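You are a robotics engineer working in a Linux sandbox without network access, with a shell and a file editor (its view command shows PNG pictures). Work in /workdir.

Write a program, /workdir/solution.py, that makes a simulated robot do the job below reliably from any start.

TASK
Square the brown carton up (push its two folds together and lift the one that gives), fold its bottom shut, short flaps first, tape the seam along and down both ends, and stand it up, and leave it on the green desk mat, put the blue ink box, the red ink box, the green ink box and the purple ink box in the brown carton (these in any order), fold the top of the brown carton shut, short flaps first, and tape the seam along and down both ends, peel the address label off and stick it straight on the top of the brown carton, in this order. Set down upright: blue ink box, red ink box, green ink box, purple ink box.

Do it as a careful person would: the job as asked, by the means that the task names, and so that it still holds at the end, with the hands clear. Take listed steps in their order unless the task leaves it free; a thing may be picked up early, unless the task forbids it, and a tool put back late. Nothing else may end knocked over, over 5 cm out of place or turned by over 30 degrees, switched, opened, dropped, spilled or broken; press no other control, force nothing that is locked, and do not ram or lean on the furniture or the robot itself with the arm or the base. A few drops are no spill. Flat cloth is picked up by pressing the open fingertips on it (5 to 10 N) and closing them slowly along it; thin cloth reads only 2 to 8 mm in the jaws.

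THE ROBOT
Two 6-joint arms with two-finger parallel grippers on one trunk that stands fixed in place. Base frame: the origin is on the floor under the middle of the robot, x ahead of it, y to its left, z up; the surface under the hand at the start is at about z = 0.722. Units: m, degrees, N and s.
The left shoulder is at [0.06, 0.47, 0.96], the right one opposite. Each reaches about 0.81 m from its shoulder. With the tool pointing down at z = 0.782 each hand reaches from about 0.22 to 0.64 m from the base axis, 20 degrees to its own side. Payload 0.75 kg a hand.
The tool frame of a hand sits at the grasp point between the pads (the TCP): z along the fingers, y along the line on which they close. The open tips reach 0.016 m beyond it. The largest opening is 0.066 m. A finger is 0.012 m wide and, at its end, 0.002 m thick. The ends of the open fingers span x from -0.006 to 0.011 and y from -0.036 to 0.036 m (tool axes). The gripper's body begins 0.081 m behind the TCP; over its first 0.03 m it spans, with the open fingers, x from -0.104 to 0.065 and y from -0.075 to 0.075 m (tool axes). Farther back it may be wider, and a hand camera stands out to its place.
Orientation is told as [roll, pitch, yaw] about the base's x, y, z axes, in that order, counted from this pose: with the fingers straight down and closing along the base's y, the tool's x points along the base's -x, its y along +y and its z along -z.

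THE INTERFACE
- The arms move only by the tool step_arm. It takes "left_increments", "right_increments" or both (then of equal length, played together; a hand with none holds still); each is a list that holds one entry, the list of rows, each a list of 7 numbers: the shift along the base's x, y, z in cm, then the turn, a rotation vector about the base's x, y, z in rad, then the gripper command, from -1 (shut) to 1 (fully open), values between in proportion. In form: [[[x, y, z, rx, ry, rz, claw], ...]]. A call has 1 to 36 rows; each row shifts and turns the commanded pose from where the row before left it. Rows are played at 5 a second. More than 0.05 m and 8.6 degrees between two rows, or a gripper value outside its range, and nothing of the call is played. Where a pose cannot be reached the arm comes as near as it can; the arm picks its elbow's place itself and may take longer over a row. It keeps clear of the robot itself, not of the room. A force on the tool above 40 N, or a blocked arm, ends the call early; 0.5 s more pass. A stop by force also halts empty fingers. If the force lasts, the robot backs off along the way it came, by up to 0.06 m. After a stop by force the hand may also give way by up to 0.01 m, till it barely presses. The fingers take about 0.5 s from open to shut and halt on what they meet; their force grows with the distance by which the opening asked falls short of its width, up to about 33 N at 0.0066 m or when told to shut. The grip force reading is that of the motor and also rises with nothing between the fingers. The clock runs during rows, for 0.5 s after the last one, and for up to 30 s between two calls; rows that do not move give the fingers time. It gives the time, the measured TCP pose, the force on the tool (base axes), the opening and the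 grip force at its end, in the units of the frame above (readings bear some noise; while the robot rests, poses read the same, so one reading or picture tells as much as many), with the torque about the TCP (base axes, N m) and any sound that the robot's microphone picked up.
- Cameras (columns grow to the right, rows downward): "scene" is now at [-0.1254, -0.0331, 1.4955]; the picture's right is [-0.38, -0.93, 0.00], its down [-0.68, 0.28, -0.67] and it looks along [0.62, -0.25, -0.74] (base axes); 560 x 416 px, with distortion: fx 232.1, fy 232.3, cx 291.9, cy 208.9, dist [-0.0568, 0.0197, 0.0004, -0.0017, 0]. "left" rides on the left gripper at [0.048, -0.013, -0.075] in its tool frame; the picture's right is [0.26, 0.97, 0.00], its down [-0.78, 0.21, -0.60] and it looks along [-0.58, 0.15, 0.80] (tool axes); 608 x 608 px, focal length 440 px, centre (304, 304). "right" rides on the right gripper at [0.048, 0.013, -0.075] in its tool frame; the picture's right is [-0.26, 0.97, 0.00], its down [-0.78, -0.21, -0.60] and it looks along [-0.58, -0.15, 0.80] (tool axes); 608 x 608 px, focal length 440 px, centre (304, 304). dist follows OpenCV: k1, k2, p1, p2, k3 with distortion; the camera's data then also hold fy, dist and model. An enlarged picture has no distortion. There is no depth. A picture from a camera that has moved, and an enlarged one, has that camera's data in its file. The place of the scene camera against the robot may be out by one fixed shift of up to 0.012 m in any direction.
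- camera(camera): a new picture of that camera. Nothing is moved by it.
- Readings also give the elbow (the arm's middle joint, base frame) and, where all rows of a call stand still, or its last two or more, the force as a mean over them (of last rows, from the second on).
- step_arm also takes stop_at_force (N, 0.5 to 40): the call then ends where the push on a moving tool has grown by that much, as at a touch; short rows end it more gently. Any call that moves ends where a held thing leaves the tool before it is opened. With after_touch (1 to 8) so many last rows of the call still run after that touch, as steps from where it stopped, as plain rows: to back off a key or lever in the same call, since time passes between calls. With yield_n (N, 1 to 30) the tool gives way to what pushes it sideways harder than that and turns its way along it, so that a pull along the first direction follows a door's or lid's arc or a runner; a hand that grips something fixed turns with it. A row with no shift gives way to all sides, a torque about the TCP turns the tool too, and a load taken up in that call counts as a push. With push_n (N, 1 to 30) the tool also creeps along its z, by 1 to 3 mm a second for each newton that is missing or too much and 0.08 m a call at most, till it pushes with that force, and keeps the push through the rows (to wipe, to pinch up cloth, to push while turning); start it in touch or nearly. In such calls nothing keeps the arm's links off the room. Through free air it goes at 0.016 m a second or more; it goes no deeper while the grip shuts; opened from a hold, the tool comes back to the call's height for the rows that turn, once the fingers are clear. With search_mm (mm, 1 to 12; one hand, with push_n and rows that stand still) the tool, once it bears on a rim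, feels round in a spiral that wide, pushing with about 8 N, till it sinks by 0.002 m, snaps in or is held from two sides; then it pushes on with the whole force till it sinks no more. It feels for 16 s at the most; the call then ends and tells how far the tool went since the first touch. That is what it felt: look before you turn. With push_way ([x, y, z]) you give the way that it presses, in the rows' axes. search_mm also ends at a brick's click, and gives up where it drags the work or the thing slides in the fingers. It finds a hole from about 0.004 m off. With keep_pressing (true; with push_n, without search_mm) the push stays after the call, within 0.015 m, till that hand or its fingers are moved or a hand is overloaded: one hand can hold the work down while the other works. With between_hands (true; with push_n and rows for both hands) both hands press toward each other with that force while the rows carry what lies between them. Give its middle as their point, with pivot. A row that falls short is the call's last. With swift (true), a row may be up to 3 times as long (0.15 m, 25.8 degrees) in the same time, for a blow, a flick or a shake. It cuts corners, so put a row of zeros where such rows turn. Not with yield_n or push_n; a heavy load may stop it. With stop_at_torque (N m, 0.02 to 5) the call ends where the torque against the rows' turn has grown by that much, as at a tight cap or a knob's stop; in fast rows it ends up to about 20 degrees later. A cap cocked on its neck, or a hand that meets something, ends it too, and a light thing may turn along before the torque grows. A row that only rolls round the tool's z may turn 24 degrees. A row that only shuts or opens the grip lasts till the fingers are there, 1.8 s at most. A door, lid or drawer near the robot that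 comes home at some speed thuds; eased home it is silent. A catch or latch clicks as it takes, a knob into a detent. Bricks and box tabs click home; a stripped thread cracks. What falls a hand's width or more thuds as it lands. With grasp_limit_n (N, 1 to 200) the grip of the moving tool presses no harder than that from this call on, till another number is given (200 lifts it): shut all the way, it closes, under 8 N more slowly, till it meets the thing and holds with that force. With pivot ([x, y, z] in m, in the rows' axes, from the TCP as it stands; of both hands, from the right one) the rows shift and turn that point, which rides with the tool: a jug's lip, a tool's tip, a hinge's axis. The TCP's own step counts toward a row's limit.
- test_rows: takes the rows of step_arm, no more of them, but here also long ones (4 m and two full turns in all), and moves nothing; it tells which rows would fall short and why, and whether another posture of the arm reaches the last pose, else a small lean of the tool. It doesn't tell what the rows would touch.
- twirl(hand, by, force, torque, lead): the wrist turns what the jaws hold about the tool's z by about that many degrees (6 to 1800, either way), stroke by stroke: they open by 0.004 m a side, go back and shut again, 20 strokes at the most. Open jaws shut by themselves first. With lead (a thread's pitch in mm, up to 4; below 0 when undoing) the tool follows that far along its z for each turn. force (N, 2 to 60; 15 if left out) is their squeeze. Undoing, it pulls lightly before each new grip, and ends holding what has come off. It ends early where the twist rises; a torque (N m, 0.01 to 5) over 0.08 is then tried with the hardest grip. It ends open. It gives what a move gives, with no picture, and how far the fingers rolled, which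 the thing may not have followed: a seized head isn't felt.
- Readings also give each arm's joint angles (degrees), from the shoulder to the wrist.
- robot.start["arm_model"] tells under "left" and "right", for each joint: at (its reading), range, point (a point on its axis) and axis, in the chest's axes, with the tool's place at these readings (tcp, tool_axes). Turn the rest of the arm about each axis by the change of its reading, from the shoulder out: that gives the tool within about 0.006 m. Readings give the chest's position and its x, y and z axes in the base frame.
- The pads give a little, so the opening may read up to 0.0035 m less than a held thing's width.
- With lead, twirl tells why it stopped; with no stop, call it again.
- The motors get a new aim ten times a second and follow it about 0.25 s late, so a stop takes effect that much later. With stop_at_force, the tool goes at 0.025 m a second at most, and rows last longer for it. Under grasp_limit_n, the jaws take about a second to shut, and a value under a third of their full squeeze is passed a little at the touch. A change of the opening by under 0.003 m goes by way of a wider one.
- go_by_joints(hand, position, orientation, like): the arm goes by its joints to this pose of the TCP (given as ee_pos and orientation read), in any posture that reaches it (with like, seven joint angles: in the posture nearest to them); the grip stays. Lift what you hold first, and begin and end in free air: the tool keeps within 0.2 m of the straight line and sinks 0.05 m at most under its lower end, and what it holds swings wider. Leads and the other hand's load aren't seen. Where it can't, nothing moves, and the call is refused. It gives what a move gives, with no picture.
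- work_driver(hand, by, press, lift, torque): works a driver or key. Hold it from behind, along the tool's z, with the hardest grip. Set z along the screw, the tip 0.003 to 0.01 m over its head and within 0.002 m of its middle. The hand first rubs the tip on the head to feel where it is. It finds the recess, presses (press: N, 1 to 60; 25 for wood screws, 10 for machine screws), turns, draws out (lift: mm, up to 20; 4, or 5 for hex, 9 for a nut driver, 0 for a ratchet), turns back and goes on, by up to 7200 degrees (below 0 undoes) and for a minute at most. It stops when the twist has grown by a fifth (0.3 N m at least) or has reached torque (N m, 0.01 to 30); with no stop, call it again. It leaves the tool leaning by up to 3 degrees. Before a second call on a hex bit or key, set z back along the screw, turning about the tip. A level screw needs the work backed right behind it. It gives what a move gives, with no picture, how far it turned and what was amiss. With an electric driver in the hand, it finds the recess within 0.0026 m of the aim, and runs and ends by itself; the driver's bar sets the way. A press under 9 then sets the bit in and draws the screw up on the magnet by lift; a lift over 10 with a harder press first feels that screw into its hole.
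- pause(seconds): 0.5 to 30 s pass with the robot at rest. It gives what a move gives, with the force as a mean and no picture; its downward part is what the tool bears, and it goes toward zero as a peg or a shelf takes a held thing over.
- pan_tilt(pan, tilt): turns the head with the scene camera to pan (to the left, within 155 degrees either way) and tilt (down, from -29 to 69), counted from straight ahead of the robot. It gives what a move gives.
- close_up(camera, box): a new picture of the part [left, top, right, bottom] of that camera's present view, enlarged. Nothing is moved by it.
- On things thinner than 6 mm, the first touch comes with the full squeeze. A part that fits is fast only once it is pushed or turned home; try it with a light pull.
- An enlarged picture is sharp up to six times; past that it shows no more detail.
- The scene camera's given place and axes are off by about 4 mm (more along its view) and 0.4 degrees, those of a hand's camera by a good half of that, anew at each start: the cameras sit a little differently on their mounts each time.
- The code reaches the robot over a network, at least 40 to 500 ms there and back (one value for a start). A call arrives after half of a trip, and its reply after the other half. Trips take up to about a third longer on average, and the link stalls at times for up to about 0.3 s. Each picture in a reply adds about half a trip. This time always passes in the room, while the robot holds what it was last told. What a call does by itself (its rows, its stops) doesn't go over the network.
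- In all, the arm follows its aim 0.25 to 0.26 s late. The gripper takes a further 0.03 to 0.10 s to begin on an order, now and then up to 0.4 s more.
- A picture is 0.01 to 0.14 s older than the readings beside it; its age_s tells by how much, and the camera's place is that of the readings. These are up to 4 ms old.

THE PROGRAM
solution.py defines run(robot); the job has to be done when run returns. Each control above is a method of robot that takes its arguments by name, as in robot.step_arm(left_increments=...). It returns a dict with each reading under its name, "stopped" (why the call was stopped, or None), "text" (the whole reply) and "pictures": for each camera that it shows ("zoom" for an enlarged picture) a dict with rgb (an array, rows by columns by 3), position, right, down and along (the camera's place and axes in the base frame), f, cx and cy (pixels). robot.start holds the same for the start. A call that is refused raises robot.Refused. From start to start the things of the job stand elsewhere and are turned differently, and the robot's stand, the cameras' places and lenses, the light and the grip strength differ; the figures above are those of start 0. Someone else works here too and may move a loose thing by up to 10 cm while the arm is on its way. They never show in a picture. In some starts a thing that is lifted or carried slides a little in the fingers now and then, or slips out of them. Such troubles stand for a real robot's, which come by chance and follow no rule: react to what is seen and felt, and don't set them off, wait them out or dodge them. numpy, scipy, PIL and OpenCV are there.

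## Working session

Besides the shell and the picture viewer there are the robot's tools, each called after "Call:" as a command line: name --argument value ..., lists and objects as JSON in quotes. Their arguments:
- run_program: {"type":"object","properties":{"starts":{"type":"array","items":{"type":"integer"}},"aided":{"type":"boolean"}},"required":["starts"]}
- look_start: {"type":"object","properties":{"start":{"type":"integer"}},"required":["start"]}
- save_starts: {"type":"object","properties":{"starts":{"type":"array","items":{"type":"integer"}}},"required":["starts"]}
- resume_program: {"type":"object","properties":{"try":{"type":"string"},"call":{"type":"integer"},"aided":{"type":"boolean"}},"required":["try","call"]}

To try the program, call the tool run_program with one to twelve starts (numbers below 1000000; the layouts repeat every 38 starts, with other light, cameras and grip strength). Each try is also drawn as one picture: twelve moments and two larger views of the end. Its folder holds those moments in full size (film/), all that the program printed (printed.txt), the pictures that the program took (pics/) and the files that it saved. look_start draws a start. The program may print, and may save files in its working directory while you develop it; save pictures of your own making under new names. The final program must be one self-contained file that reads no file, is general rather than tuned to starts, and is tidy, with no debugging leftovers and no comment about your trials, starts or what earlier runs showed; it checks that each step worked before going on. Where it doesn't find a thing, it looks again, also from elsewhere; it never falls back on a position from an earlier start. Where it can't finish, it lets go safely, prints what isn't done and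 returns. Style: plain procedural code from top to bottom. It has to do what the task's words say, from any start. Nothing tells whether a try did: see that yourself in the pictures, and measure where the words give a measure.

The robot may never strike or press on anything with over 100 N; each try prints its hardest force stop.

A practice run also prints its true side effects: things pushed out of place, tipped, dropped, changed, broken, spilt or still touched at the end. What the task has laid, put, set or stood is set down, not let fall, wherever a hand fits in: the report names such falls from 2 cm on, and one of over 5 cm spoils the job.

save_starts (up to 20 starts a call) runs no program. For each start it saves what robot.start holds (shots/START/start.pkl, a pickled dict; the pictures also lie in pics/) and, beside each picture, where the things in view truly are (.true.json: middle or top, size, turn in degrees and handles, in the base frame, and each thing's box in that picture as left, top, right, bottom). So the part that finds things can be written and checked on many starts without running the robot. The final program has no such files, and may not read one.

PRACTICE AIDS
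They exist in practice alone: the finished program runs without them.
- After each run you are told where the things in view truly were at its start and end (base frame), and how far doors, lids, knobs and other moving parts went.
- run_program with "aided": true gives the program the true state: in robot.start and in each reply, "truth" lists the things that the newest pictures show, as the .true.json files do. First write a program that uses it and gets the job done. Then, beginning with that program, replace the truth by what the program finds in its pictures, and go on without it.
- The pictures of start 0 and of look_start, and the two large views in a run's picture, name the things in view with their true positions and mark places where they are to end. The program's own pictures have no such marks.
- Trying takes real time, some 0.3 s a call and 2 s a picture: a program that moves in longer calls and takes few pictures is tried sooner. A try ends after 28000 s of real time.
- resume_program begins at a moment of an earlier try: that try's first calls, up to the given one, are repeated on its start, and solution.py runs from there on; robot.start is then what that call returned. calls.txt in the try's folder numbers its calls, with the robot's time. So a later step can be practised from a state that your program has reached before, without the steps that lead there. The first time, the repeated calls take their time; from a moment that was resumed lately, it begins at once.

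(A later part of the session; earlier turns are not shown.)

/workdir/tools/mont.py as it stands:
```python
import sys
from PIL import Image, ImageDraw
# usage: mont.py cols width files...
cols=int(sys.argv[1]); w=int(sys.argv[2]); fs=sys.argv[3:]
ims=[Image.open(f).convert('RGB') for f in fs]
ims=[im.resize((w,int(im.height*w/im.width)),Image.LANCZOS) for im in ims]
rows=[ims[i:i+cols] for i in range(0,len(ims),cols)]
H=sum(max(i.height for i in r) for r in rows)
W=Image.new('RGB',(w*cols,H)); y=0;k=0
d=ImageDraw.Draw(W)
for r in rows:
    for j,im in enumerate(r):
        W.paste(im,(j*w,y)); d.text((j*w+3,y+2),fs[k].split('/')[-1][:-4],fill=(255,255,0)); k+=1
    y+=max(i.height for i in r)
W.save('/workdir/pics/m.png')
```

Call:
run_program --starts '[0,8,21,34]' --aided true

```text
start 0: the program ran to its end; ended at 565 s after 256 calls; force stops 0; side effects: none; picture: runs/057_start0/film.png
truly, at the start (base frame, m): brown carton middle [0.426, -0.186, 0.724], turned -82.0 degrees; green desk mat top [0.42, -0.19, 0.722], turned -90.0 degrees; blue ink box middle [0.327, 0.075, 0.751], turned -72.0 degrees; brown carton inside top [0.376, -0.192, 0.795], turned -82.0 degrees; red ink box middle [0.263, 0.171, 0.751], turned 127.0 degrees; green ink box middle [0.402, 0.077, 0.751], turned -108.0 degrees; purple ink box middle [0.355, 0.16, 0.751], turned -178.0 degrees; address label middle [0.506, 0.139, 0.795], turned -103.0 degrees; brown carton left bottom flap middle [0.335, -0.167, 0.73], turned to 0.0 degrees (shut 90.0, open 0.0); brown carton left wall middle [0.422, -0.156, 0.73], turned to 2.0 degrees (shut 90.0, open 0.0); brown carton front bottom flap middle [0.335, -0.198, 0.724], turned to 0.0 degrees (shut 90.0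, open 0.0); label feeder middle [0.545, 0.13, 0.757], turned -103.0 degrees; brown carton left top flap middle [0.508, -0.144, 0.73], turned to 0.0 degrees (shut 90.0, open 0.0); brown carton front top flap middle [0.516, -0.174, 0.724], turned to 0.0 degrees (shut 90.0, open 0.0); brown carton back bottom flap middle [0.354, -0.337, 0.733], turned to 0.0 degrees (shut 90.0, open 0.0); brown carton back wall middle [0.444, -0.324, 0.733], turned to 178.0 degrees (shut 90.0, open 0.0)
truly, at the end (base frame, m): brown carton middle [0.314, -0.118, 0.848], turned -88.0 degrees; blue ink box middle [0.407, 0.181, 0.751], turned -91.0 degrees; brown carton inside top [0.386, -0.115, 0.898], turned -88.0 degrees; red ink box middle [0.263, 0.171, 0.751], turned 127.0 degrees; green ink box middle [0.297, 0.125, 0.751], turned 161.0 degrees; purple ink box middle [0.355, 0.16, 0.751], turned -178.0 degrees; address label middle [0.506, 0.139, 0.795], turned -103.0 degrees; brown carton back bottom flap middle [0.458, -0.119, 0.94], turned to -0.3 degrees (shut 90.0, open 0.0); brown carton front bottom flap middle [0.314, -0.118, 0.94], turned to 0.1 degrees (shut 90.0, open 0.0); brown carton right bottom flap middle [0.39, -0.192, 0.922], turned to 53.4 degrees (shut 90.0, open 0.0); brown carton left bottom flap middle [0.382, -0.046, 0.92], turned to 55.8 degrees (shut 90.0, open 0.0); brown carton back wall middle [0.458, -0.119, 0.848], turned to 92.8 degrees (shut 90.0, open 0.0); brown carton right wall middle [0.39, -0.22, 0.848], turned to 87.2 degrees (shut 90.0, open 0.0); brown carton left wall middle [0.382, -0.017, 0.848], turned to 87.2 degrees (shut 90.0, open 0.0); brown carton back top flap middle [0.457, -0.119, 0.757], turned to 1.1 degrees (shut 90.0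, open 0.0); brown carton front top flap middle [0.315, -0.118, 0.757], turned to 1.0 degrees (shut 90.0, open 0.0)
truly, parts that move: brown carton left bottom flap turns from 90 (shut) to 0 (open) degrees: 0 at the start, 0 to 99.1 on the way, 55.8 at the end; brown carton left wall turns from 90 (shut) to 0 (open) degrees: 2 at the start, 2 to 135 on the way, 87.2 at the end; brown carton front bottom flap turns from 90 (shut) to 0 (open) degrees: 0 at the start, 0 to 0.1 on the way, 0.1 at the end; brown carton left top flap turns from 90 (shut) to 0 (open) degrees: 0 at the start, 0 to 0 on the way, 0 at the end; brown carton front top flap turns from 90 (shut) to 0 (open) degrees: 0 at the start, 0 to 1 on the way, 1 at the end; brown carton back bottom flap turns from 90 (shut) to 0 (open) degrees: 0 at the start, -0.3 to 0 on the way, -0.3 at the end; brown carton back wall turns from 90 (shut) to 0 (open) degrees: 178 at the start, 45 to 178 on the way, 92.8 at the end; brown carton back top flap turns from 90 (shut) to 0 (open) degrees: 0 at the start, 0 to 1.4 on the way, 1.1 at the end

start 8: the program ran to its end; ended at 606 s after 265 calls; force stops 1, the hardest at 43 N; side effects: ink carton back bottom is still touched; ink carton front bottom is still touched; picture: runs/057_start8/film.png
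truly, at the start (base frame, m): brown carton middle [0.39, -0.207, 0.724], turned -110.0 degrees; green desk mat top [0.37, -0.19, 0.722], turned -90.0 degrees; blue ink box middle [0.241, 0.088, 0.751], turned 121.0 degrees; brown carton inside top [0.343, -0.19, 0.795], turned -110.0 degrees; red ink box middle [0.291, 0.164, 0.751], turned -69.0 degrees; green ink box middle [0.399, 0.042, 0.751], turned -159.0 degrees; purple ink box middle [0.377, 0.117, 0.751], turned 90.0 degrees; address label middle [0.47, 0.119, 0.795], turned -88.0 degrees; brown carton left wall middle [0.4, -0.178, 0.73], turned to 2.0 degrees (shut 90.0, open 0.0); brown carton left bottom flap middle [0.318, -0.148, 0.73], turned to 0.0 degrees (shut 90.0, open 0.0); brown carton front bottom flap middle [0.304, -0.175, 0.724], turned to 0.0 degrees (shut 90.0, open 0.0); brown carton back wall middle [0.342, -0.338, 0.733], turned to 178.0 degrees (shut 90.0, open 0.0); brown carton back bottom flap middle [0.256, -0.307, 0.733], turned to 0.0 degrees (shut 90.0, open 0.0); brown carton left top flap middle [0.482, -0.208, 0.73], turned to 0.0 degrees (shut 90.0, open 0.0); brown carton front top flap middle [0.476, -0.238, 0.724], turned to 0.0 degrees (shut 90.0, open 0.0); brown carton back top flap middle [0.427, -0.369, 0.733], turned to 0.0 degrees (shut 90.0, open 0.0)
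truly, at the end (base frame, m): brown carton middle [0.344, -0.161, 0.848], turned -32.0 degrees; green desk mat top [0.37, -0.19, 0.722], turned -90.0 degrees; blue ink box middle [0.241, 0.088, 0.751], turned 121.0 degrees; brown carton inside top [0.383, -0.101, 0.898], turned -32.0 degrees; red ink box middle [0.291, 0.164, 0.751], turned -69.0 degrees; green ink box middle [0.34, 0.188, 0.751], turned 0.0 degrees; purple ink box middle [0.377, 0.117, 0.751], turned 90.0 degrees; address label middle [0.47, 0.119, 0.795], turned -88.0 degrees; brown carton left bottom flap middle [0.327, -0.065, 0.901], turned to 88.8 degrees (shut 90.0, open 0.0); brown carton left wall middle [0.297, -0.046, 0.848], turned to 90.0 degrees (shut 90.0, open 0.0); brown carton front bottom flap middle [0.363, -0.132, 0.913], turned to 74.9 degrees (shut 90.0, open 0.0); brown carton back bottom flap middle [0.402, -0.069, 0.913], turned to 76.3 degrees (shut 90.0, open 0.0); red tape gun middle [0.435, -0.521, 0.749], turned 10.0 degrees; brown carton right bottom flap middle [0.438, -0.136, 0.901], turned to 88.7 degrees (shut 90.0, open 0.0); brown carton left top flap middle [0.297, -0.046, 0.761], turned to 0.0 degrees (shut 90.0, open 0.0); brown carton right wall middle [0.469, -0.155, 0.848], turned to 90.0 degrees (shut 90.0, open 0.0)
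truly, parts that move: brown carton left wall turns from 90 (shut) to 0 (open) degrees: 2 at the start, 2 to 135 on the way, 90 at the end; brown carton left bottom flap turns from 90 (shut) to 0 (open) degrees: 0 at the start, 0 to 140.6 on the way, 88.8 at the end; brown carton front bottom flap turns from 90 (shut) to 0 (open) degrees: 0 at the start, -9.2 to 90.3 on the way, 74.9 at the end; brown carton back wall turns from 90 (shut) to 0 (open) degrees: 178 at the start, 45 to 178 on the way, 90 at the end; brown carton back bottom flap turns from 90 (shut) to 0 (open) degrees: 0 at the start, -9.8 to 90.3 on the way, 76.3 at the end; brown carton left top flap turns from 90 (shut) to 0 (open) degrees: 0 at the start, 0 to 0 on the way, 0 at the end; brown carton front top flap turns from 90 (shut) to 0 (open) degrees: 0 at the start, -0.1 to 1 on the way, 0.1 at the end; brown carton back top flap turns from 90 (shut) to 0 (open) degrees: 0 at the start, 0 to 2.1 on the way, 2.1 at the end

start 21: the program ran to its end; ended at 424 s after 214 calls; force stops 0; side effects: none; picture: runs/057_start21/film.png
truly, at the start (base frame, m): green desk mat top [0.42, -0.24, 0.722], turned -90.0 degrees; blue ink box middle [0.503, -0.082, 0.753], turned -113.0 degrees; brown carton inside top [0.399, -0.305, 0.795], turned -24.0 degrees; red ink box middle [0.284, 0.067, 0.751], turned 88.0 degrees; green ink box middle [0.287, -0.121, 0.753], turned -86.0 degrees; purple ink box middle [0.399, 0.028, 0.751], turned 159.0 degrees; address label middle [0.498, 0.039, 0.795], turned -93.0 degrees; brown carton left bottom flap middle [0.356, -0.327, 0.73], turned to 0.0 degrees (shut 90.0, open 0.0); label feeder middle [0.538, 0.037, 0.757],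 turned -93.0 degrees; brown carton front bottom flap middle [0.382, -0.343, 0.724], turned to 0.0 degrees (shut 90.0, open 0.0); brown carton left wall middle [0.391, -0.247, 0.73], turned to 2.0 degrees (shut 90.0, open 0.0); brown carton left top flap middle [0.427, -0.167, 0.73], turned to 0.0 degrees (shut 90.0, open 0.0); brown carton back bottom flap middle [0.509, -0.4, 0.733], turned to 0.0 degrees (shut 90.0, open 0.0); brown carton back wall middle [0.547, -0.316, 0.733], turned to 178.0 degrees (shut 90.0, open 0.0); brown carton front top flap middle [0.456, -0.176, 0.724], turned to 0.0 degrees (shut 90.0, open 0.0); brown carton back top flap middle [0.584, -0.233, 0.733], turned to 0.0 degrees (shut 90.0, open 0.0)
truly, at the end (base frame, m): brown carton middle [0.383, -0.207, 0.724], turned -60.0 degrees; blue ink box middle [0.262, 0.135, 0.751], turned -179.0 degrees; green ink box middle [0.376, 0.129, 0.751], turned 0.0 degrees; purple ink box middle [0.433, 0.13, 0.751], turned 0.0 degrees; address label middle [0.498, 0.039, 0.795], turned -93.0 degrees; brown carton right wall middle [0.433, -0.293, 0.796], turned to 91.6 degrees (shut 90.0, open 0.0); brown carton right top flap middle [0.509, -0.248, 0.796], turned to -0.0 degrees (shut 90.0, open 0.0); brown carton right bottom flap middle [0.358, -0.337, 0.796], turned to 0.0 degrees (shut 90.0, open 0.0); brown carton back wall middle [0.381, -0.203, 0.867], turned to 88.4 degrees (shut 90.0, open 0.0); brown carton back top flap middle [0.459, -0.157, 0.867], turned to 0.5 degrees (shut 90.0, open 0.0); brown carton left wall middle [0.33, -0.117, 0.796], turned to 91.6 degrees (shut 90.0, open 0.0); brown carton back bottom flap middle [0.302, -0.25, 0.867], turned to -0.0 degrees (shut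 90.0, open 0.0); brown carton left bottom flap middle [0.255, -0.162, 0.796], turned to 0.0 degrees (shut 90.0, open 0.0); brown carton left top flap middle [0.405, -0.073, 0.796], turned to 0.0 degrees (shut 90.0, open 0.0); brown carton front bottom flap middle [0.304, -0.253, 0.724], turned to 0.1 degrees (shut 90.0, open 0.0); red tape gun middle [0.481, -0.559, 0.749], turned 18.0 degrees
truly, parts that move: brown carton left bottom flap turns from 90 (shut) to 0 (open) degrees: 0 at the start, 0 to 0 on the way, 0 at the end; brown carton front bottom flap turns from 90 (shut) to 0 (open) degrees: 0 at the start, 0 to 0.1 on the way, 0.1 at the end; brown carton left wall turns from 90 (shut) to 0 (open) degrees: 2 at the start, 2 to 135 on the way, 91.6 at the end; brown carton left top flap turns from 90 (shut) to 0 (open) degrees: 0 at the start, 0 to 0 on the way, 0 at the end; brown carton back bottom flap turns from 90 (shut) to 0 (open) degrees: 0 at the start, -0.1 to 0.5 on the way, -0 at the end; brown carton back wall turns from 90 (shut) to 0 (open) degrees: 178 at the start, 45 to 178 on the way, 88.4 at the end; brown carton front top flap turns from 90 (shut) to 0 (open) degrees: 0 at the start, 0 to 0.3 on the way, 0.3 at the end; brown carton back top flap turns from 90 (shut) to 0 (open) degrees: 0 at the start, 0 to 0.5 on the way, 0.5 at the end

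start 34: the program ran to its end; ended at 474 s after 274 calls; force stops 0; side effects: none; picture: runs/057_start34/film.png
truly, at the start (base frame, m): brown carton middle [0.54, -0.207, 0.724], turned -117.0 degrees; green desk mat top [0.52, -0.24, 0.722], turned -90.0 degrees; blue ink box middle [0.421, 0.049, 0.751], turned 128.0 degrees; brown carton inside top [0.496, -0.185, 0.795], turned -117.0 degrees; red ink box middle [0.485, 0.13, 0.751], turned 167.0 degrees; green ink box middle [0.355, -0.085, 0.752], turned 176.0 degrees; purple ink box middle [0.5, 0.039, 0.751], turned 67.0 degrees; address label middle [0.606, 0.044, 0.795], turned -100.0 degrees; brown carton back bottom flap middle [0.396, -0.291, 0.733], turned to 0.0 degrees (shut 90.0, open 0.0); brown carton front bottom flap middle [0.458, -0.166, 0.724], turned to 0.0 degrees (shut 90.0, open 0.0); brown carton left bottom flap middle [0.475, -0.141, 0.73], turned to 0.0 degrees (shut 90.0, open 0.0); brown carton back wall middle [0.477, -0.332, 0.733], turned to 178.0 degrees (shut 90.0, open 0.0); brown carton left wall middle [0.554, -0.18, 0.73], turned to 2.0 degrees (shut 90.0, open 0.0); brown carton back top flap middle [0.559, -0.373, 0.733], turned to 0.0 degrees (shut 90.0, open 0.0); brown carton left top flap middle [0.632, -0.219, 0.73], turned to 0.0 degrees (shut 90.0, open 0.0); brown carton front top flap middle [0.622, -0.248, 0.724], turned to 0.0 degrees (shut 90.0, open 0.0)
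truly, at the end (base frame, m): brown carton middle [0.408, -0.154, 0.848], turned -31.0 degrees; green desk mat top [0.52, -0.24, 0.722], turned -90.0 degrees; blue ink box middle [0.362, 0.137, 0.751], turned 90.0 degrees; red ink box middle [0.485, 0.13, 0.751], turned 167.0 degrees; green ink box middle [0.418, 0.137, 0.751], turned -90.0 degrees; purple ink box middle [0.537, 0.138, 0.751], turned 89.0 degrees; address label middle [0.606, 0.044, 0.795], turned -100.0 degrees; brown carton front bottom flap middle [0.423, -0.129, 0.926], turned to 53.1 degrees (shut 90.0, open 0.0); brown carton back bottom flap middle [0.472, -0.054, 0.929], turned to 45.8 degrees (shut 90.0, open 0.0); brown carton left bottom flap middle [0.389, -0.06, 0.901], turned to 88.2 degrees (shut 90.0, open 0.0); brown carton right bottom flap middle [0.504, -0.126, 0.902], turned to 87.9 degrees (shut 90.0, open 0.0); brown carton back wall middle [0.485, -0.032, 0.848], turned to 91.8 degrees (shut 90.0, open 0.0); brown carton left wall middle [0.359, -0.041, 0.848], turned to 88.2 degrees (shut 90.0, open 0.0); brown carton right wall middle [0.534, -0.145, 0.848], turned to 88.2 degrees (shut 90.0, open 0.0); brown carton front top flap middle [0.409, -0.153, 0.757], turned to 1.3 degrees (shut 90.0, open 0.0); brown carton back top flap middle [0.484, -0.033, 0.757], turned to 1.9 degrees (shut 90.0, open 0.0)
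truly, parts that move: brown carton back bottom flap turns from 90 (shut) to 0 (open) degrees: 0 at the start, -1.9 to 80.5 on the way, 45.8 at the end; brown carton front bottom flap turns from 90 (shut) to 0 (open) degrees: 0 at the start, -1.5 to 90.3 on the way, 53.1 at the end; brown carton left bottom flap turns from 90 (shut) to 0 (open) degrees: 0 at the start, 0 to 143 on the way, 88.2 at the end; brown carton back wall turns from 90 (shut) to 0 (open) degrees: 178 at the start, 45 to 178 on the way, 91.8 at the end; brown carton left wall turns from 90 (shut) to 0 (open) degrees: 2 at the start, 2 to 135 on the way, 88.2 at the end; brown carton back top flap turns from 90 (shut) to 0 (open) degrees: 0 at the start, -0.1 to 3.8 on the way, 1.9 at the end; brown carton left top flap turns from 90 (shut) to 0 (open) degrees: 0 at the start, 0 to 0.4 on the way, 0.4 at the end; brown carton front top flap turns from 90 (shut) to 0 (open) degrees: 0 at the start, 0 to 3.5 on the way, 1.3 at the end
```

```bash
cd /workdir; cat > tools/lg.sh <<'E'
#!/bin/bash
# lg.sh run_start [from-mark] [width]
f=$(ls -d /workdir/runs/$1* | tail -1)/log.txt
if [ -n "$2" ]; then sed -n "/== mark $2/,\$p" $f; else cat $f; fi | cut -c1-${3:-170}
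E
chmod +x tools/lg.sh; tools/lg.sh 057_start0 survey; echo; tools/lg.sh 057_start8 up
```

```text
== mark survey call 72 t 142.6
72 choose path_to_ink l(0,0,0.066) r1.00 0s
74 blue ink box 335 76 751 err 3 0 0 y1 tilt0
79 choose set_ink_down l(414 183 751,0,0.085) r0.98 0s
88 blue ink box 414 182 751 err 2 -1 0 y0 tilt0
88 choose path_to_ink l(0,0,0.066) r1.00 0s
90 green ink box 408 80 751 err 1 1 0 y0 tilt0
94 choose set_ink_down l(304 123 751,-20,0.085) r0.95 0s
104 green ink box 304 125 751 err 3 -1 0 y0 tilt0
104 choose path_to_folds None 0s
104 choose push_flat_carton None 0s
104 choose push_flat_carton r(584 -364 722,-923 385 0,0.09,0,0) r0.95 0s
106 carton 434 -185 -83 err 2 -1 0 y-0.7 t1 skew 2/2 flaps 0 0 0 0 / - 0 0 0 (- - - 0) q 98 2 1 x1
109 ground {'r': -0.8}
112 carton 387 -137 -93 err 2 0 0 y-0.2 t0 skew 2/2 flaps 0 0 0 0 / - 0 0 0 (- - 0 0) q 98 1 1 x1
112 choose path_to_folds l(45,90,0) r1.00 r(25,90,0) r1.00 0s
112 choose path_to_folds l(45,90,0) r1.00 r(25,90,0) r1.00 0s
115 carton 387 -137 -93 err 2 -1 0 y-0.3 t0 skew 2/2 flaps 0 0 0 0 / - 0 0 0 (- - 0 0) q 98 1 1 x1
118 ground {'l': 2.3, 'r': 0.6}
151 carton 387 -162 -92 err 2 -2 0 y-0.2 t0 skew 90/89 flaps 0 0 0 0 / 0 - 0 0 (0 - - 0) q 93 1 1 x2
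== mark square call 152 t 310.9
152 choose carry l(56,0,0.012) r1.00 r(56,0,0.012) r1.00 0s
155 carton 387 -163 -92 err 2 -2 0 y0.2 t0 skew 90/89 flaps 0 0 0 0 / 0 - 0 - (0 - 0 0) q 93 1 1 x1
160 carry l e 0 0 -1 F -2 12 6 | r e 1 -1 -2 F -2 -8 -1 | 385 -161 796 y-92 up 0 -90 0 s89.6 
165 carry l e -3 0 -3 F -7 14 1 | r e 2 -1 1 F -6 -10 0 | 385 -129 898 y-88 up 1 -44 -46 s89.1 0 - 0 0
169 carry l e -2 0 -1 F -9 12 2 | r e 1 -1 1 F -6 -9 1 | 385 -99 899 y-85 up 1 1 -89 s90.7 0 - 0 0
171 carry l e 3 0 1 F -2 10 2 | r e 4 0 2 F 0 -10 4 | 389 -99 850 y-86 up 1 0 -89 s91.1 0 - 0 0
173 carton 390 -97 -86 err 2 2 -1 y-0.3 t0 skew 89/91 flaps 0 0 0 0 / 0 - 0 0 (0 - 0 -) q 97 1 9 x3
== mark up call 174 t 352.6
174 choose bend_flaps l(50,0,1) r0.32 r(50,0,1) r0.32 1s
178 carton 390 -97 -86 err 2 1 -1 y-0.2 t0 skew 89/91 flaps 1 0 23 0 / 0 0 0 0 (0 - - -) q 97 1 1 x1
178 choose bend_flaps l(50,0,1) r0.32 r(50,0,1) r0.32 1s
181 carton 390 -97 -86 err 2 1 -1 y-0.3 t0 skew 89/91 flaps 1 0 23 0 / 0 0 0 0 (0 - - -) q 97 1 1 x1
186 flaps l e 2 2 5 F -5 6 4 | r e 0 -1 0 F -5 -2 -1 | 386 -68 867 y-86 up 13 0 -77 s91.0 0 0 60 0
189 flaps l e 0 0 0 F -4 6 3 | r e 1 -1 0 F -6 -3 0 | 384 -71 865 y-86 up 11 0 -79 s91.0 0 0 75 0
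192 flaps l e -2 0 -2 F -6 9 1 | r e 3 -3 0 F -5 -5 1 | 384 -67 861 y-84 up 9 0 -81 s89.5 0 0 87 0
195 flaps l e -1 -2 0 F -6 9 1 | r e 1 0 0 F -5 -4 -1 | 382 -54 856 y-86 up 6 0 -84 s88.3 0 0 88 0
198 flaps l e 0 0 0 F -6 9 1 | r e 0 0 -1 F -7 -3 0 | 382 -45 852 y-86 up 3 0 -87 s88.3 0 0 96 0
201 flaps l e 0 1 -2 F -8 12 0 | r e 0 1 -1 F -6 -4 0 | 383 -10 849 y-84 up 0 0 -90 s87.1 0 0 61 0
205 flaps l e 0 0 -1 F -2 4 2 | r e 1 1 1 F -4 -3 1 | 383 -10 849 y-84 up 0 0 -90 s87.1 0 0 58 0
208 carton 389 -9 -83 err 6 1 -1 y1.1 t0 skew 85/87 flaps 100 0 48 0 / 0 0 56 0 (- - - 1) q 91 1 3 x1
208 choose bend_flaps l(50,0,-1) r0.36 r(50,0,-1) r0.36 1s
211 carton 387 -9 -83 err 4 1 -1 y1.3 t0 skew 84/87 flaps 100 0 48 0 / 0 0 56 0 (0 - - -) q 95 1 2 x1
215 flaps l e 1 0 -1 F -5 6 0 | r e -1 0 3 F -6 -6 1 | 386 -50 872 y-84 up -16 -1 -74 s87.1 35 0 56 0
218 flaps l e 0 1 0 F -6 7 0 | r e 0 0 0 F -6 -5 3 | 388 -58 875 y-84 up -20 -1 -70 s87.1 49 0 56 0
221 flaps l e 0 0 -1 F -6 7 0 | r e 1 1 2 F -6 -6 4 | 389 -61 876 y-84 up -21 -1 -69 s87.2 53 0 57 0
224 flaps l e 0 -1 0 F -6 6 -1 | r e 1 2 4 F -6 -6 8 | 389 -65 877 y-84 up -22 -1 -68 s87.2 54 0 66 0
227 flaps l e 0 -1 -1 F -1 1 0 | r e 1 3 4 F -2 -1 10 | 389 -64 876 y-84 up -22 -1 -68 s87.2 54 0 66 0
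230 carton 397 -26 -85 err 4 3 -1 y2.8 t0 skew 86/87 flaps 87 0 60 0 / 24 0 56 0 (0 - - -) q 93 1 1 x1
230 choose bend_flaps l(50,0,-1) r0.35 r(35,0,-1) r0.35 1s
233 carton 396 -26 -86 err 4 3 -1 y1.8 t0 skew 87/87 flaps 85 0 59 0 / 24 0 56 0 (0 - - -) q 93 1 1 x1
240 flaps l e -3 3 -5 F -7 7 0 | r e 0 1 2 F -4 -2 4 | 393 -57 866 y-88 up -12 -1 -78 s87.2 88 0 56 0
243 flaps l e 1 0 1 F -6 8 0 | r e -1 1 0 F -6 -2 2 | 392 -80 849 y-88 up 0 0 -90 s87.2 85 0 56 0
246 flaps l e 0 1 -1 F -7 8 -1 | r e 0 0 0 F -5 -4 2 | 392 -89 848 y-88 up 0 0 -90 s87.2 93 0 56 0
249 flaps l e 0 1 -1 F -6 9 -1 | r e 0 -1 -1 F -6 -4 1 | 392 -108 848 y-88 up 0 0 -90 s87.2 91 0 56 0
252 flaps l e 0 -2 0 F -2 2 1 | r e 0 0 -1 F -2 -1 2 | 392 -108 848 y-88 up 0 0 -90 s87.2 89 0 56 0
255 carton 396 -112 -85 err 4 1 -1 y2.2 t0 skew 85/87 flaps 50 0 52 0 / 53 0 56 0 (- - - 1) q 91 1 1 x1
FAIL Stuck("the carton's flaps spring back") ['fold_flaps:62']

== mark up call 163 t 360.5
163 choose bend_flaps l(50,0,-1) r0.39 r(50,0,-1) r0.39 1s
168 carton 393 -76 -76 err 1 4 -1 y2.5 t0 skew 75/78 flaps 2 0 12 0 / 0 0 0 0 (- - 0 -) q 88 2 1 x1
175 flaps l e 7 7 8 F -5 7 2 | r e 4 -6 -2 F -4 -4 0 | 396 -80 849 y-78 up 0 0 -90 s77.9 7 0 8 0
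178 flaps l e 9 7 7 F -6 11 2 | r e 1 -3 -1 F -5 -10 2 | 396 -78 848 y-78 up 0 0 -90 s80.8 31 -4 38 -2
181 flaps l e 18 9 13 F -5 13 7 | r e 7 -6 4 F -6 -12 9 | 402 -80 848 y-78 up 0 0 -90 s82.4 55 -7 56 -7
184 flaps l e 26 8 23 F -2 10 14 | r e 13 -8 16 F -7 -14 19 | 409 -81 848 y-78 up 0 0 -90 s83.8 68 -9 67 -10
187 flaps l e -4 -4 5 F -5 6 3 | r e -2 3 0 F -7 -1 3 | 393 -85 848 y-75 up 0 0 -90 s87.1 123 -1 115 -1
190 flaps l e 0 -3 6 F -6 4 1 | r e -1 5 7 F -3 3 9 | 395 -86 849 y-76 up 0 0 -90 s87.1 139 -1 138 -1
194 flaps l e -2 -7 8 F 2 -7 4 | r e -2 11 9 F 0 5 12 | 394 -85 848 y-76 up 0 0 -90 s87.0 141 -1 141 -1
197 carton 396 -81 -75 err -1 5 -1 y1.3 t0 skew 84/87 flaps 84 0 88 0 / 86 -1 85 -1 (0 - - -) q 87 3 1 x1
== mark short call 198 t 449.6
198 choose carry l(63,0,0.024) r1.00 r(49,-55,0.024) r1.00 0s
201 carton 395 -81 -76 err -2 5 -1 y0.8 t0 skew 84/87 flaps 84 0 88 0 / 86 -1 85 -1 (0 - 0 -) q 87 3 1 x2
209 carry l e 1 0 12 F -3 8 3 | r e 3 0 2 F -1 -9 1 | 398 -88 849 y-76 up 0 0 -90 s89.9 86 -1 85 -
214 carry l e -5 -2 11 F -7 13 2 | r e 0 2 3 F -2 -6 3 | 389 -91 868 y-51 up 1 2 -88 s87.2 86 -1 85 -
218 carry l e -2 -7 15 F -6 11 2 | r e 1 -1 2 F -3 -6 2 | 387 -102 869 y-28 up 0 3 -87 s87.2 86 -1 85 -
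220 carry l e -4 -10 18 F -5 3 2 | r e 3 0 2 F 3 -5 2 | 390 -101 850 y-27 up -1 0 -89 s87.2 86 -1 85 -
222 carton 383 -97 -26 err -6 3 -1 y1.5 t0 skew 85/87 flaps 84 0 88 0 / 85 -1 85 - (0 - 0 -) q 78 3 2 x2
== mark yaw call 223 t 500.9
223 choose bend_flaps l(50,35,1) r1.00 r(50,0,-1) r1.00 0s
  !! 224 step_arm left hand out of reach, approached as far as the arm can: row 17 (row 17: the arm can't take that pose from this posture; short by 0.011 m and 3.0 degre
228 carton 384 -95 -27 err -4 4 -1 y0.9 t0 skew 84/87 flaps 84 -3 88 2 / 85 -1 85 -1 (- 1 - -) q 85 3 2 x2
235 flaps l e 10 6 0 F -6 8 1 | r e 4 0 3 F -6 -6 0 | 393 -97 849 y-28 up 0 1 -89 s87.5 85 4 85 3
238 flaps l e 11 5 3 F 0 12 4 | r e -1 1 -2 F -9 -9 -1 | 387 -101 848 y-33 up 0 0 -90 s89.0 85 36 86 23
241 flaps l e -10 -4 2 F 0 9 5 | r e -1 1 1 F -8 -7 2 | 385 -102 848 y-32 up 0 0 -90 s90.2 88 59 88 64
244 flaps l e -10 -5 2 F -4 6 4 | r e 0 1 1 F -4 -4 4 | 386 -100 848 y-32 up 0 0 -90 s90.2 89 81 90 87
248 flaps l e -1 -6 6 F -1 1 10 | r e 1 0 -1 F 0 0 2 | 386 -100 848 y-32 up 0 0 -90 s90.2 - 90 90 90
251 carton 385 -98 -31 err -1 1 -1 y1.3 t0 skew 87/90 flaps 84 48 88 50 / 87 53 87 53 (- - - 2) q 90 4 2 x2
== mark long call 252 t 576.3
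252 choose hold_flaps_shut l(55,0) r1.00 0s
255 carton 385 -97 -31 err -1 2 -1 y1.6 t0 skew 87/90 flaps 84 48 88 50 / 87 53 87 53 (- - 0 -) q 69 2 2 x1
261 tape l e -1 1 1 F 1 -1 1 | r e 0 2 8 F 2 2 -2 | 386 -99 848 y-32 up 0 0 -90 s90.0 89 78 89 79
== mark hold call 262 t 599.8
262 choose path_to_gun r(0) r1.00 0s
FAIL TypeError("trace.<locals>.<lambda>() got an unexpected keyword argument 'hand'") ['take_gun:19', 'get_ready:92']
```

```bash
cd /workdir; tools/lg.sh 057_start21 survey 260 | grep -v 'ink box'; echo; tools/lg.sh 057_start34 survey 260| grep -v 'ink\|flaps l'
```

```text
== mark survey call 72 t 133.3
72 choose path_to_ink r(0,30,0.066) r1.00 0s
82 choose set_ink_down r(264 -18 751,90,0.085) r1.00 0s
88 choose path_to_ink l(0,0,0.066) r1.00 0s
99 choose set_ink_down l(264 132 751,0,0.085) r0.95 0s
109 choose path_to_ink l(1,0,0.066) r1.00 0s
115 choose set_ink_down l(319 132 751,0,0.085) r1.00 0s
125 choose path_to_ink l(3,15,0.066) r1.00 0s
134 choose set_ink_down l(374 132 751,0,0.085) r0.98 0s
141 choose path_to_ink l(1,0,0.066) r1.00 0s
150 choose set_ink_down l(440 132 751,0,0.085) r1.00 0s
161 choose path_to_folds None 0s
161 choose push_flat_carton None 0s
161 choose push_flat_carton r(598 -460 722,-775 632 0,0.09,0,0) r1.00 0s
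163 carton 422 -260 -24 err 4 -2 0 y-0.2 t0 skew 2/2 flaps 0 0 0 0 / - - - 0 (- 0 0 0) q 98 2 1 x1
166 ground {'r': 2.2}
169 carton 396 -192 -36 err 4 -1 0 y-0.3 t0 skew 2/2 flaps 0 0 0 0 / - - 0 0 (- 0 - 0) q 98 1 1 x1
169 choose path_to_folds l(41,-90,0) r0.31 r(25,-90,-28) r0.45 0s
169 choose push_flat_carton None 0s
169 choose push_flat_carton r(603 -186 722,-354 -935 0,0.09,38,90) r1.00 0s
172 carton 396 -192 -36 err 3 -1 0 y-0.1 t0 skew 2/2 flaps 0 0 0 0 / - 0 0 0 (- - - 0) q 98 1 1 x1
175 ground {'r': 8.2}
178 carton 379 -196 -59 err 2 -2 0 y0.2 t0 skew 2/2 flaps 0 0 0 0 / - 0 0 0 (- - - 0) q 98 1 1 x1
178 choose path_to_folds l(49,-90,12) r0.87 r(25,90,-15) r1.00 0s
178 choose path_to_folds l(49,-90,12) r0.87 r(25,90,-15) r1.00 0s
182 carton 378 -194 -59 err 1 0 0 y0.0 t0 skew 2/2 flaps 0 0 0 0 / - - 0 0 (- 0 0 0) q 95 1 1 x1
185 ground {'l': 3.3, 'r': 2.4}
212 carton 385 -208 -59 err 3 -2 0 y0.6 t1 skew 93/92 flaps 0 0 0 0 / 0 - 0 0 (0 - 0 0) q 98 1 1 x2
== mark square call 213 t 421.9
213 choose carry None 1s
   why l (56,0,0.012)deck-2.1 (56,0,0.024)deck-2.2 (49,0,0.012)deck-1.7 (49,0,0.024)deck-2.2 (63,0,0.012)deck-1.6 (63,0,0.024)deck-2.4 (70,0,0.012)deck-2.6 (70,0,0.024)deck-2.0
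   why r (56,0,0.012)J51.8 (56,0,0.024)J51.7 (49,0,0.012)J51.5 (49,0,0.024)J51.3 (63,0,0.012)J52.0 (63,0,0.024)J51.9 (70,0,0.012)J51.1 (70,0,0.024)J51.1
FAIL Stuck('there is no room to turn the carton') ['stand_carton:188', 'carry:166', 'get_ready:86']

== mark survey call 73 t 113.9
118 choose path_to_folds None 0s
118 choose push_flat_carton None 0s
118 choose push_flat_carton r(653 -268 722,-749 662 0,0.09,38,-90) r0.99 0s
120 carton 545 -206 -116 err 2 -2 0 y0.1 t0 skew 2/2 flaps 0 0 0 0 / - 0 0 0 (- - 0 -) q 97 2 1 x1
123 ground {'r': 6.6}
126 carton 473 -183 -102 err 2 -2 0 y-0.3 t0 skew 2/2 flaps 0 0 0 0 / - 0 0 0 (- 0 0 -) q 98 1 1 x1
126 choose path_to_folds None 0s
126 choose push_flat_carton None 0s
126 choose push_flat_carton r(614 -124 722,-890 456 0,0.045,38,-90) r1.00 0s
128 carton 473 -182 -102 err 2 -1 0 y-0.4 t0 skew 2/2 flaps 0 0 0 0 / - 0 0 0 (- 0 0 -) q 98 1 1 x1
131 ground {'r': 6.5}
134 carton 451 -185 -93 err 2 -1 0 y-0.1 t0 skew 2/2 flaps 0 0 0 0 / - 0 0 0 (- 0 0 -) q 98 1 1 x1
134 choose path_to_folds l(49,90,12) r0.66 r(30,90,0) r1.00 0s
134 choose path_to_folds l(49,90,12) r0.66 r(30,90,0) r1.00 0s
137 carton 452 -185 -93 err 2 -1 0 y0.2 t0 skew 2/2 flaps 0 0 0 0 / - - 0 0 (0 0 0 0) q 98 2 1 x1
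140 ground {'l': 1.3, 'r': 1.5}
164 carton 452 -212 -94 err 3 -3 0 y-0.2 t0 skew 89/87 flaps 0 0 0 0 / 0 - - 0 (0 - 0 0) q 96 2 2 x2
== mark square call 165 t 278.5
165 choose carry l(63,0,0.012) r1.00 r(56,0,0.012) r1.00 0s
168 carton 452 -211 -94 err 2 -3 0 y0.1 t0 skew 89/87 flaps 0 0 0 0 / 0 - 0 - (0 - 0 0) q 96 2 1 x1
176 carry l e -2 -1 1 F -1 9 3 | r e 2 -1 -1 F 4 -7 -8 | 447 -212 796 y-93 up 0 -90 0 s89.6 
181 carry l e -10 -6 2 F -3 6 -4 | r e 3 -4 5 F -7 -7 0 | 440 -149 904 y-85 up 2 -46 -44 s82.5 0 - 0 0
185 carry l e -7 -6 3 F 0 4 3 | r e 4 -3 6 F -9 -9 0 | 440 -96 905 y-80 up 2 0 -88 s85.3 0 - 0 0
187 carry l e -8 -5 1 F -10 12 3 | r e 6 -2 5 F -5 -8 2 | 440 -96 854 y-80 up 2 0 -88 s85.9 0 - 0 0
189 carton 443 -95 -80 err 2 1 -1 y0.9 t0 skew 84/86 flaps 0 0 0 0 / 0 - 0 0 (0 - 0 -) q 98 1 11 x3
== mark up call 190 t 316.7
195 carton 443 -95 -80 err 2 1 -1 y1.4 t0 skew 84/86 flaps 1 0 10 0 / 0 0 0 0 (0 - - -) q 97 1 1 x1
224 carton 445 -97 -81 err 1 1 -1 y0.4 t0 skew 86/87 flaps 93 0 91 0 / 87 -1 86 -1 (0 - - -) q 95 1 1 x1
== mark short call 225 t 389.7
225 choose carry l(63,0,0.012) r1.00 r(49,-40,0.024) r1.00 0s
228 carton 445 -97 -81 err 2 1 -1 y1.1 t0 skew 86/87 flaps 93 0 91 0 / 87 -1 86 -1 (0 - 0 -) q 96 1 1 x1
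234 carry l e -2 -2 -1 F -8 13 4 | r e 1 -1 -1 F -4 -10 2 | 444 -103 849 y-81 up 0 0 -90 s89.7 87 -1 86 -
239 carry l e -3 -4 -2 F 2 -2 -6 | r e -2 -1 -1 F -4 -6 2 | 440 -101 868 y-57 up 1 0 -89 s89.5 87 -1 86 -
243 carry l e 3 1 -1 F -8 10 2 | r e -2 -1 -2 F -9 -6 1 | 443 -100 868 y-36 up 0 0 -90 s92.3 87 -1 86 -
245 carry l e 2 0 -1 F -7 10 3 | r e -1 0 -1 F 3 -4 4 | 444 -99 848 y-36 up 0 0 -90 s91.9 87 -1 86 -
247 carton 442 -99 -34 err -1 0 -1 y1.3 t0 skew 92/92 flaps 93 0 91 0 / 87 -1 86 - (0 - 0 -) q 84 2 2 x1
== mark yaw call 248 t 424.3
252 carton 440 -98 -34 err -3 1 -1 y1.2 t0 skew 90/92 flaps 93 -1 91 -2 / 87 -1 86 -1 (- 1 - -) q 88 2 1 x1
FAIL Stuck('a place is out of reach') ['fold_flaps:59', 'bend_flaps:49', 'move_both:107']
```

```bash
cd /workdir; tools/lg.sh 057_start8 survey 200 | sed '/mark up/q' | grep -v ink; echo; tools/lg.sh 057_start34 yaw; python3 tools/mont.py 4 400 $(ls runs/057_start8/s*.png | tail -16 | head -12)
```

```text
== mark survey call 71 t 154.1
92 choose path_to_folds None 0s
92 choose push_flat_carton None 0s
92 choose push_flat_carton r(385 -459 722,577 817 0,0.09,38,-90) r1.00 0s
94 carton 395 -204 -110 err 2 1 0 y-0.2 t0 skew 2/2 flaps 0 0 0 0 / - 0 0 0 (- - - 0) q 94 2 1 x1
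  !! 96 step_arm stopped in row 5 (right hand): the force on the tool passed its limit at 43 N (the readings are from after the stop); the commanded pose is now the measured one
97 ground {'r': 6.8}
100 carton 354 -144 -87 err 4 1 0 y-0.6 t1 skew 2/2 flaps 0 0 0 0 / - 0 0 0 (- - - 0) q 95 2 1 x1
100 choose path_to_folds l(49,90,12) r0.87 r(30,90,0) r1.00 0s
100 choose path_to_folds l(49,90,12) r0.87 r(30,90,0) r1.00 0s
103 carton 352 -145 -86 err 2 0 0 y0.4 t0 skew 2/2 flaps 0 0 0 0 / - 0 0 0 (- - 0 0) q 95 2 1 x1
106 ground {'l': 3.1, 'r': 2.2}
136 carton 352 -167 -85 err 2 -1 0 y-0.2 t0 skew 91/89 flaps 0 0 0 0 / 0 - 0 0 (0 - - 0) q 94 2 2 x2
== mark square call 137 t 309.4
137 choose carry l(63,10,0.024) r1.00 r(56,0,0.012) r1.00 1s
  !! 139 step_arm right hand out of reach, approached as far as the arm can: row 19 (row 19: the arm can't take that pose from this posture; short by 0.011 m and 3.0 degrees)
142 carton 352 -168 -85 err 2 -2 0 y-0.1 t0 skew 92/89 flaps 0 0 0 0 / 0 - 0 - (0 - 0 0) q 94 2 2 x1
149 carry l e -3 0 11 F -4 12 4 | r e 3 1 -1 F 1 -7 -3 | 349 -164 796 y-85 up 0 -90 0 s89.1 
154 carry l e -10 -6 16 F -8 10 2 | r e 4 -2 2 F -4 -8 0 | 364 -120 904 y-80 up -1 -46 -44 s79.9 0 - 0 0
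158 carry l e -4 -7 19 F -7 12 3 | r e 3 -3 -1 F -7 -10 0 | 389 -82 908 y-80 up -4 -2 -86 s76.2 0 - 0 0
160 carry l e -1 -7 18 F -8 13 5 | r e 4 -2 -1 F 0 -9 0 | 391 -83 857 y-80 up -4 -2 -86 s77.1 0 - 0 0
162 carton 394 -76 -75 err 2 3 -1 y4.1 t0 skew 76/78 flaps 0 0 0 0 / 0 - 0 0 (0 - 0 -) q 88 4 7 x3
== mark up call 163 t 360.5

== mark yaw call 248 t 424.3
248 choose bend_flaps l(50,20,1) r1.00 r(50,20,1) r1.00 0s
252 carton 440 -98 -34 err -3 1 -1 y1.2 t0 skew 90/92 flaps 93 -1 91 -2 / 87 -1 86 -1 (- 1 - -) q 88 2 1 x1
259 flaps l e 0 3 15 F -12 10 0 | r e -1 -3 0 F -8 -5 -1 | 441 -97 849 y-32 up 0 0 -90 s88.3 87 3 86 2
262 flaps l e 15 12 7 F -10 15 1 | r e 3 -3 1 F -9 -10 2 | 449 -90 848 y-31 up 0 0 -90 s87.9 87 20 87 23
265 flaps l e 10 7 7 F -8 15 2 | r e 1 0 1 F -9 -8 3 | 447 -92 849 y-32 up 1 0 -89 s88.5 88 53 88 51
268 flaps l e -4 -5 9 F 2 3 5 | r e -1 2 0 F -7 -8 7 | 445 -91 849 y-30 up 1 0 -89 s88.3 89 84 89 77
272 flaps l e -13 -11 5 F 1 -4 5 | r e 0 5 3 F -1 0 7 | 446 -86 849 y-30 up 1 1 -89 s88.2 90 90 90 80
FAIL Stuck('a place is out of reach') ['fold_flaps:59', 'bend_flaps:49', 'move_both:107']
```

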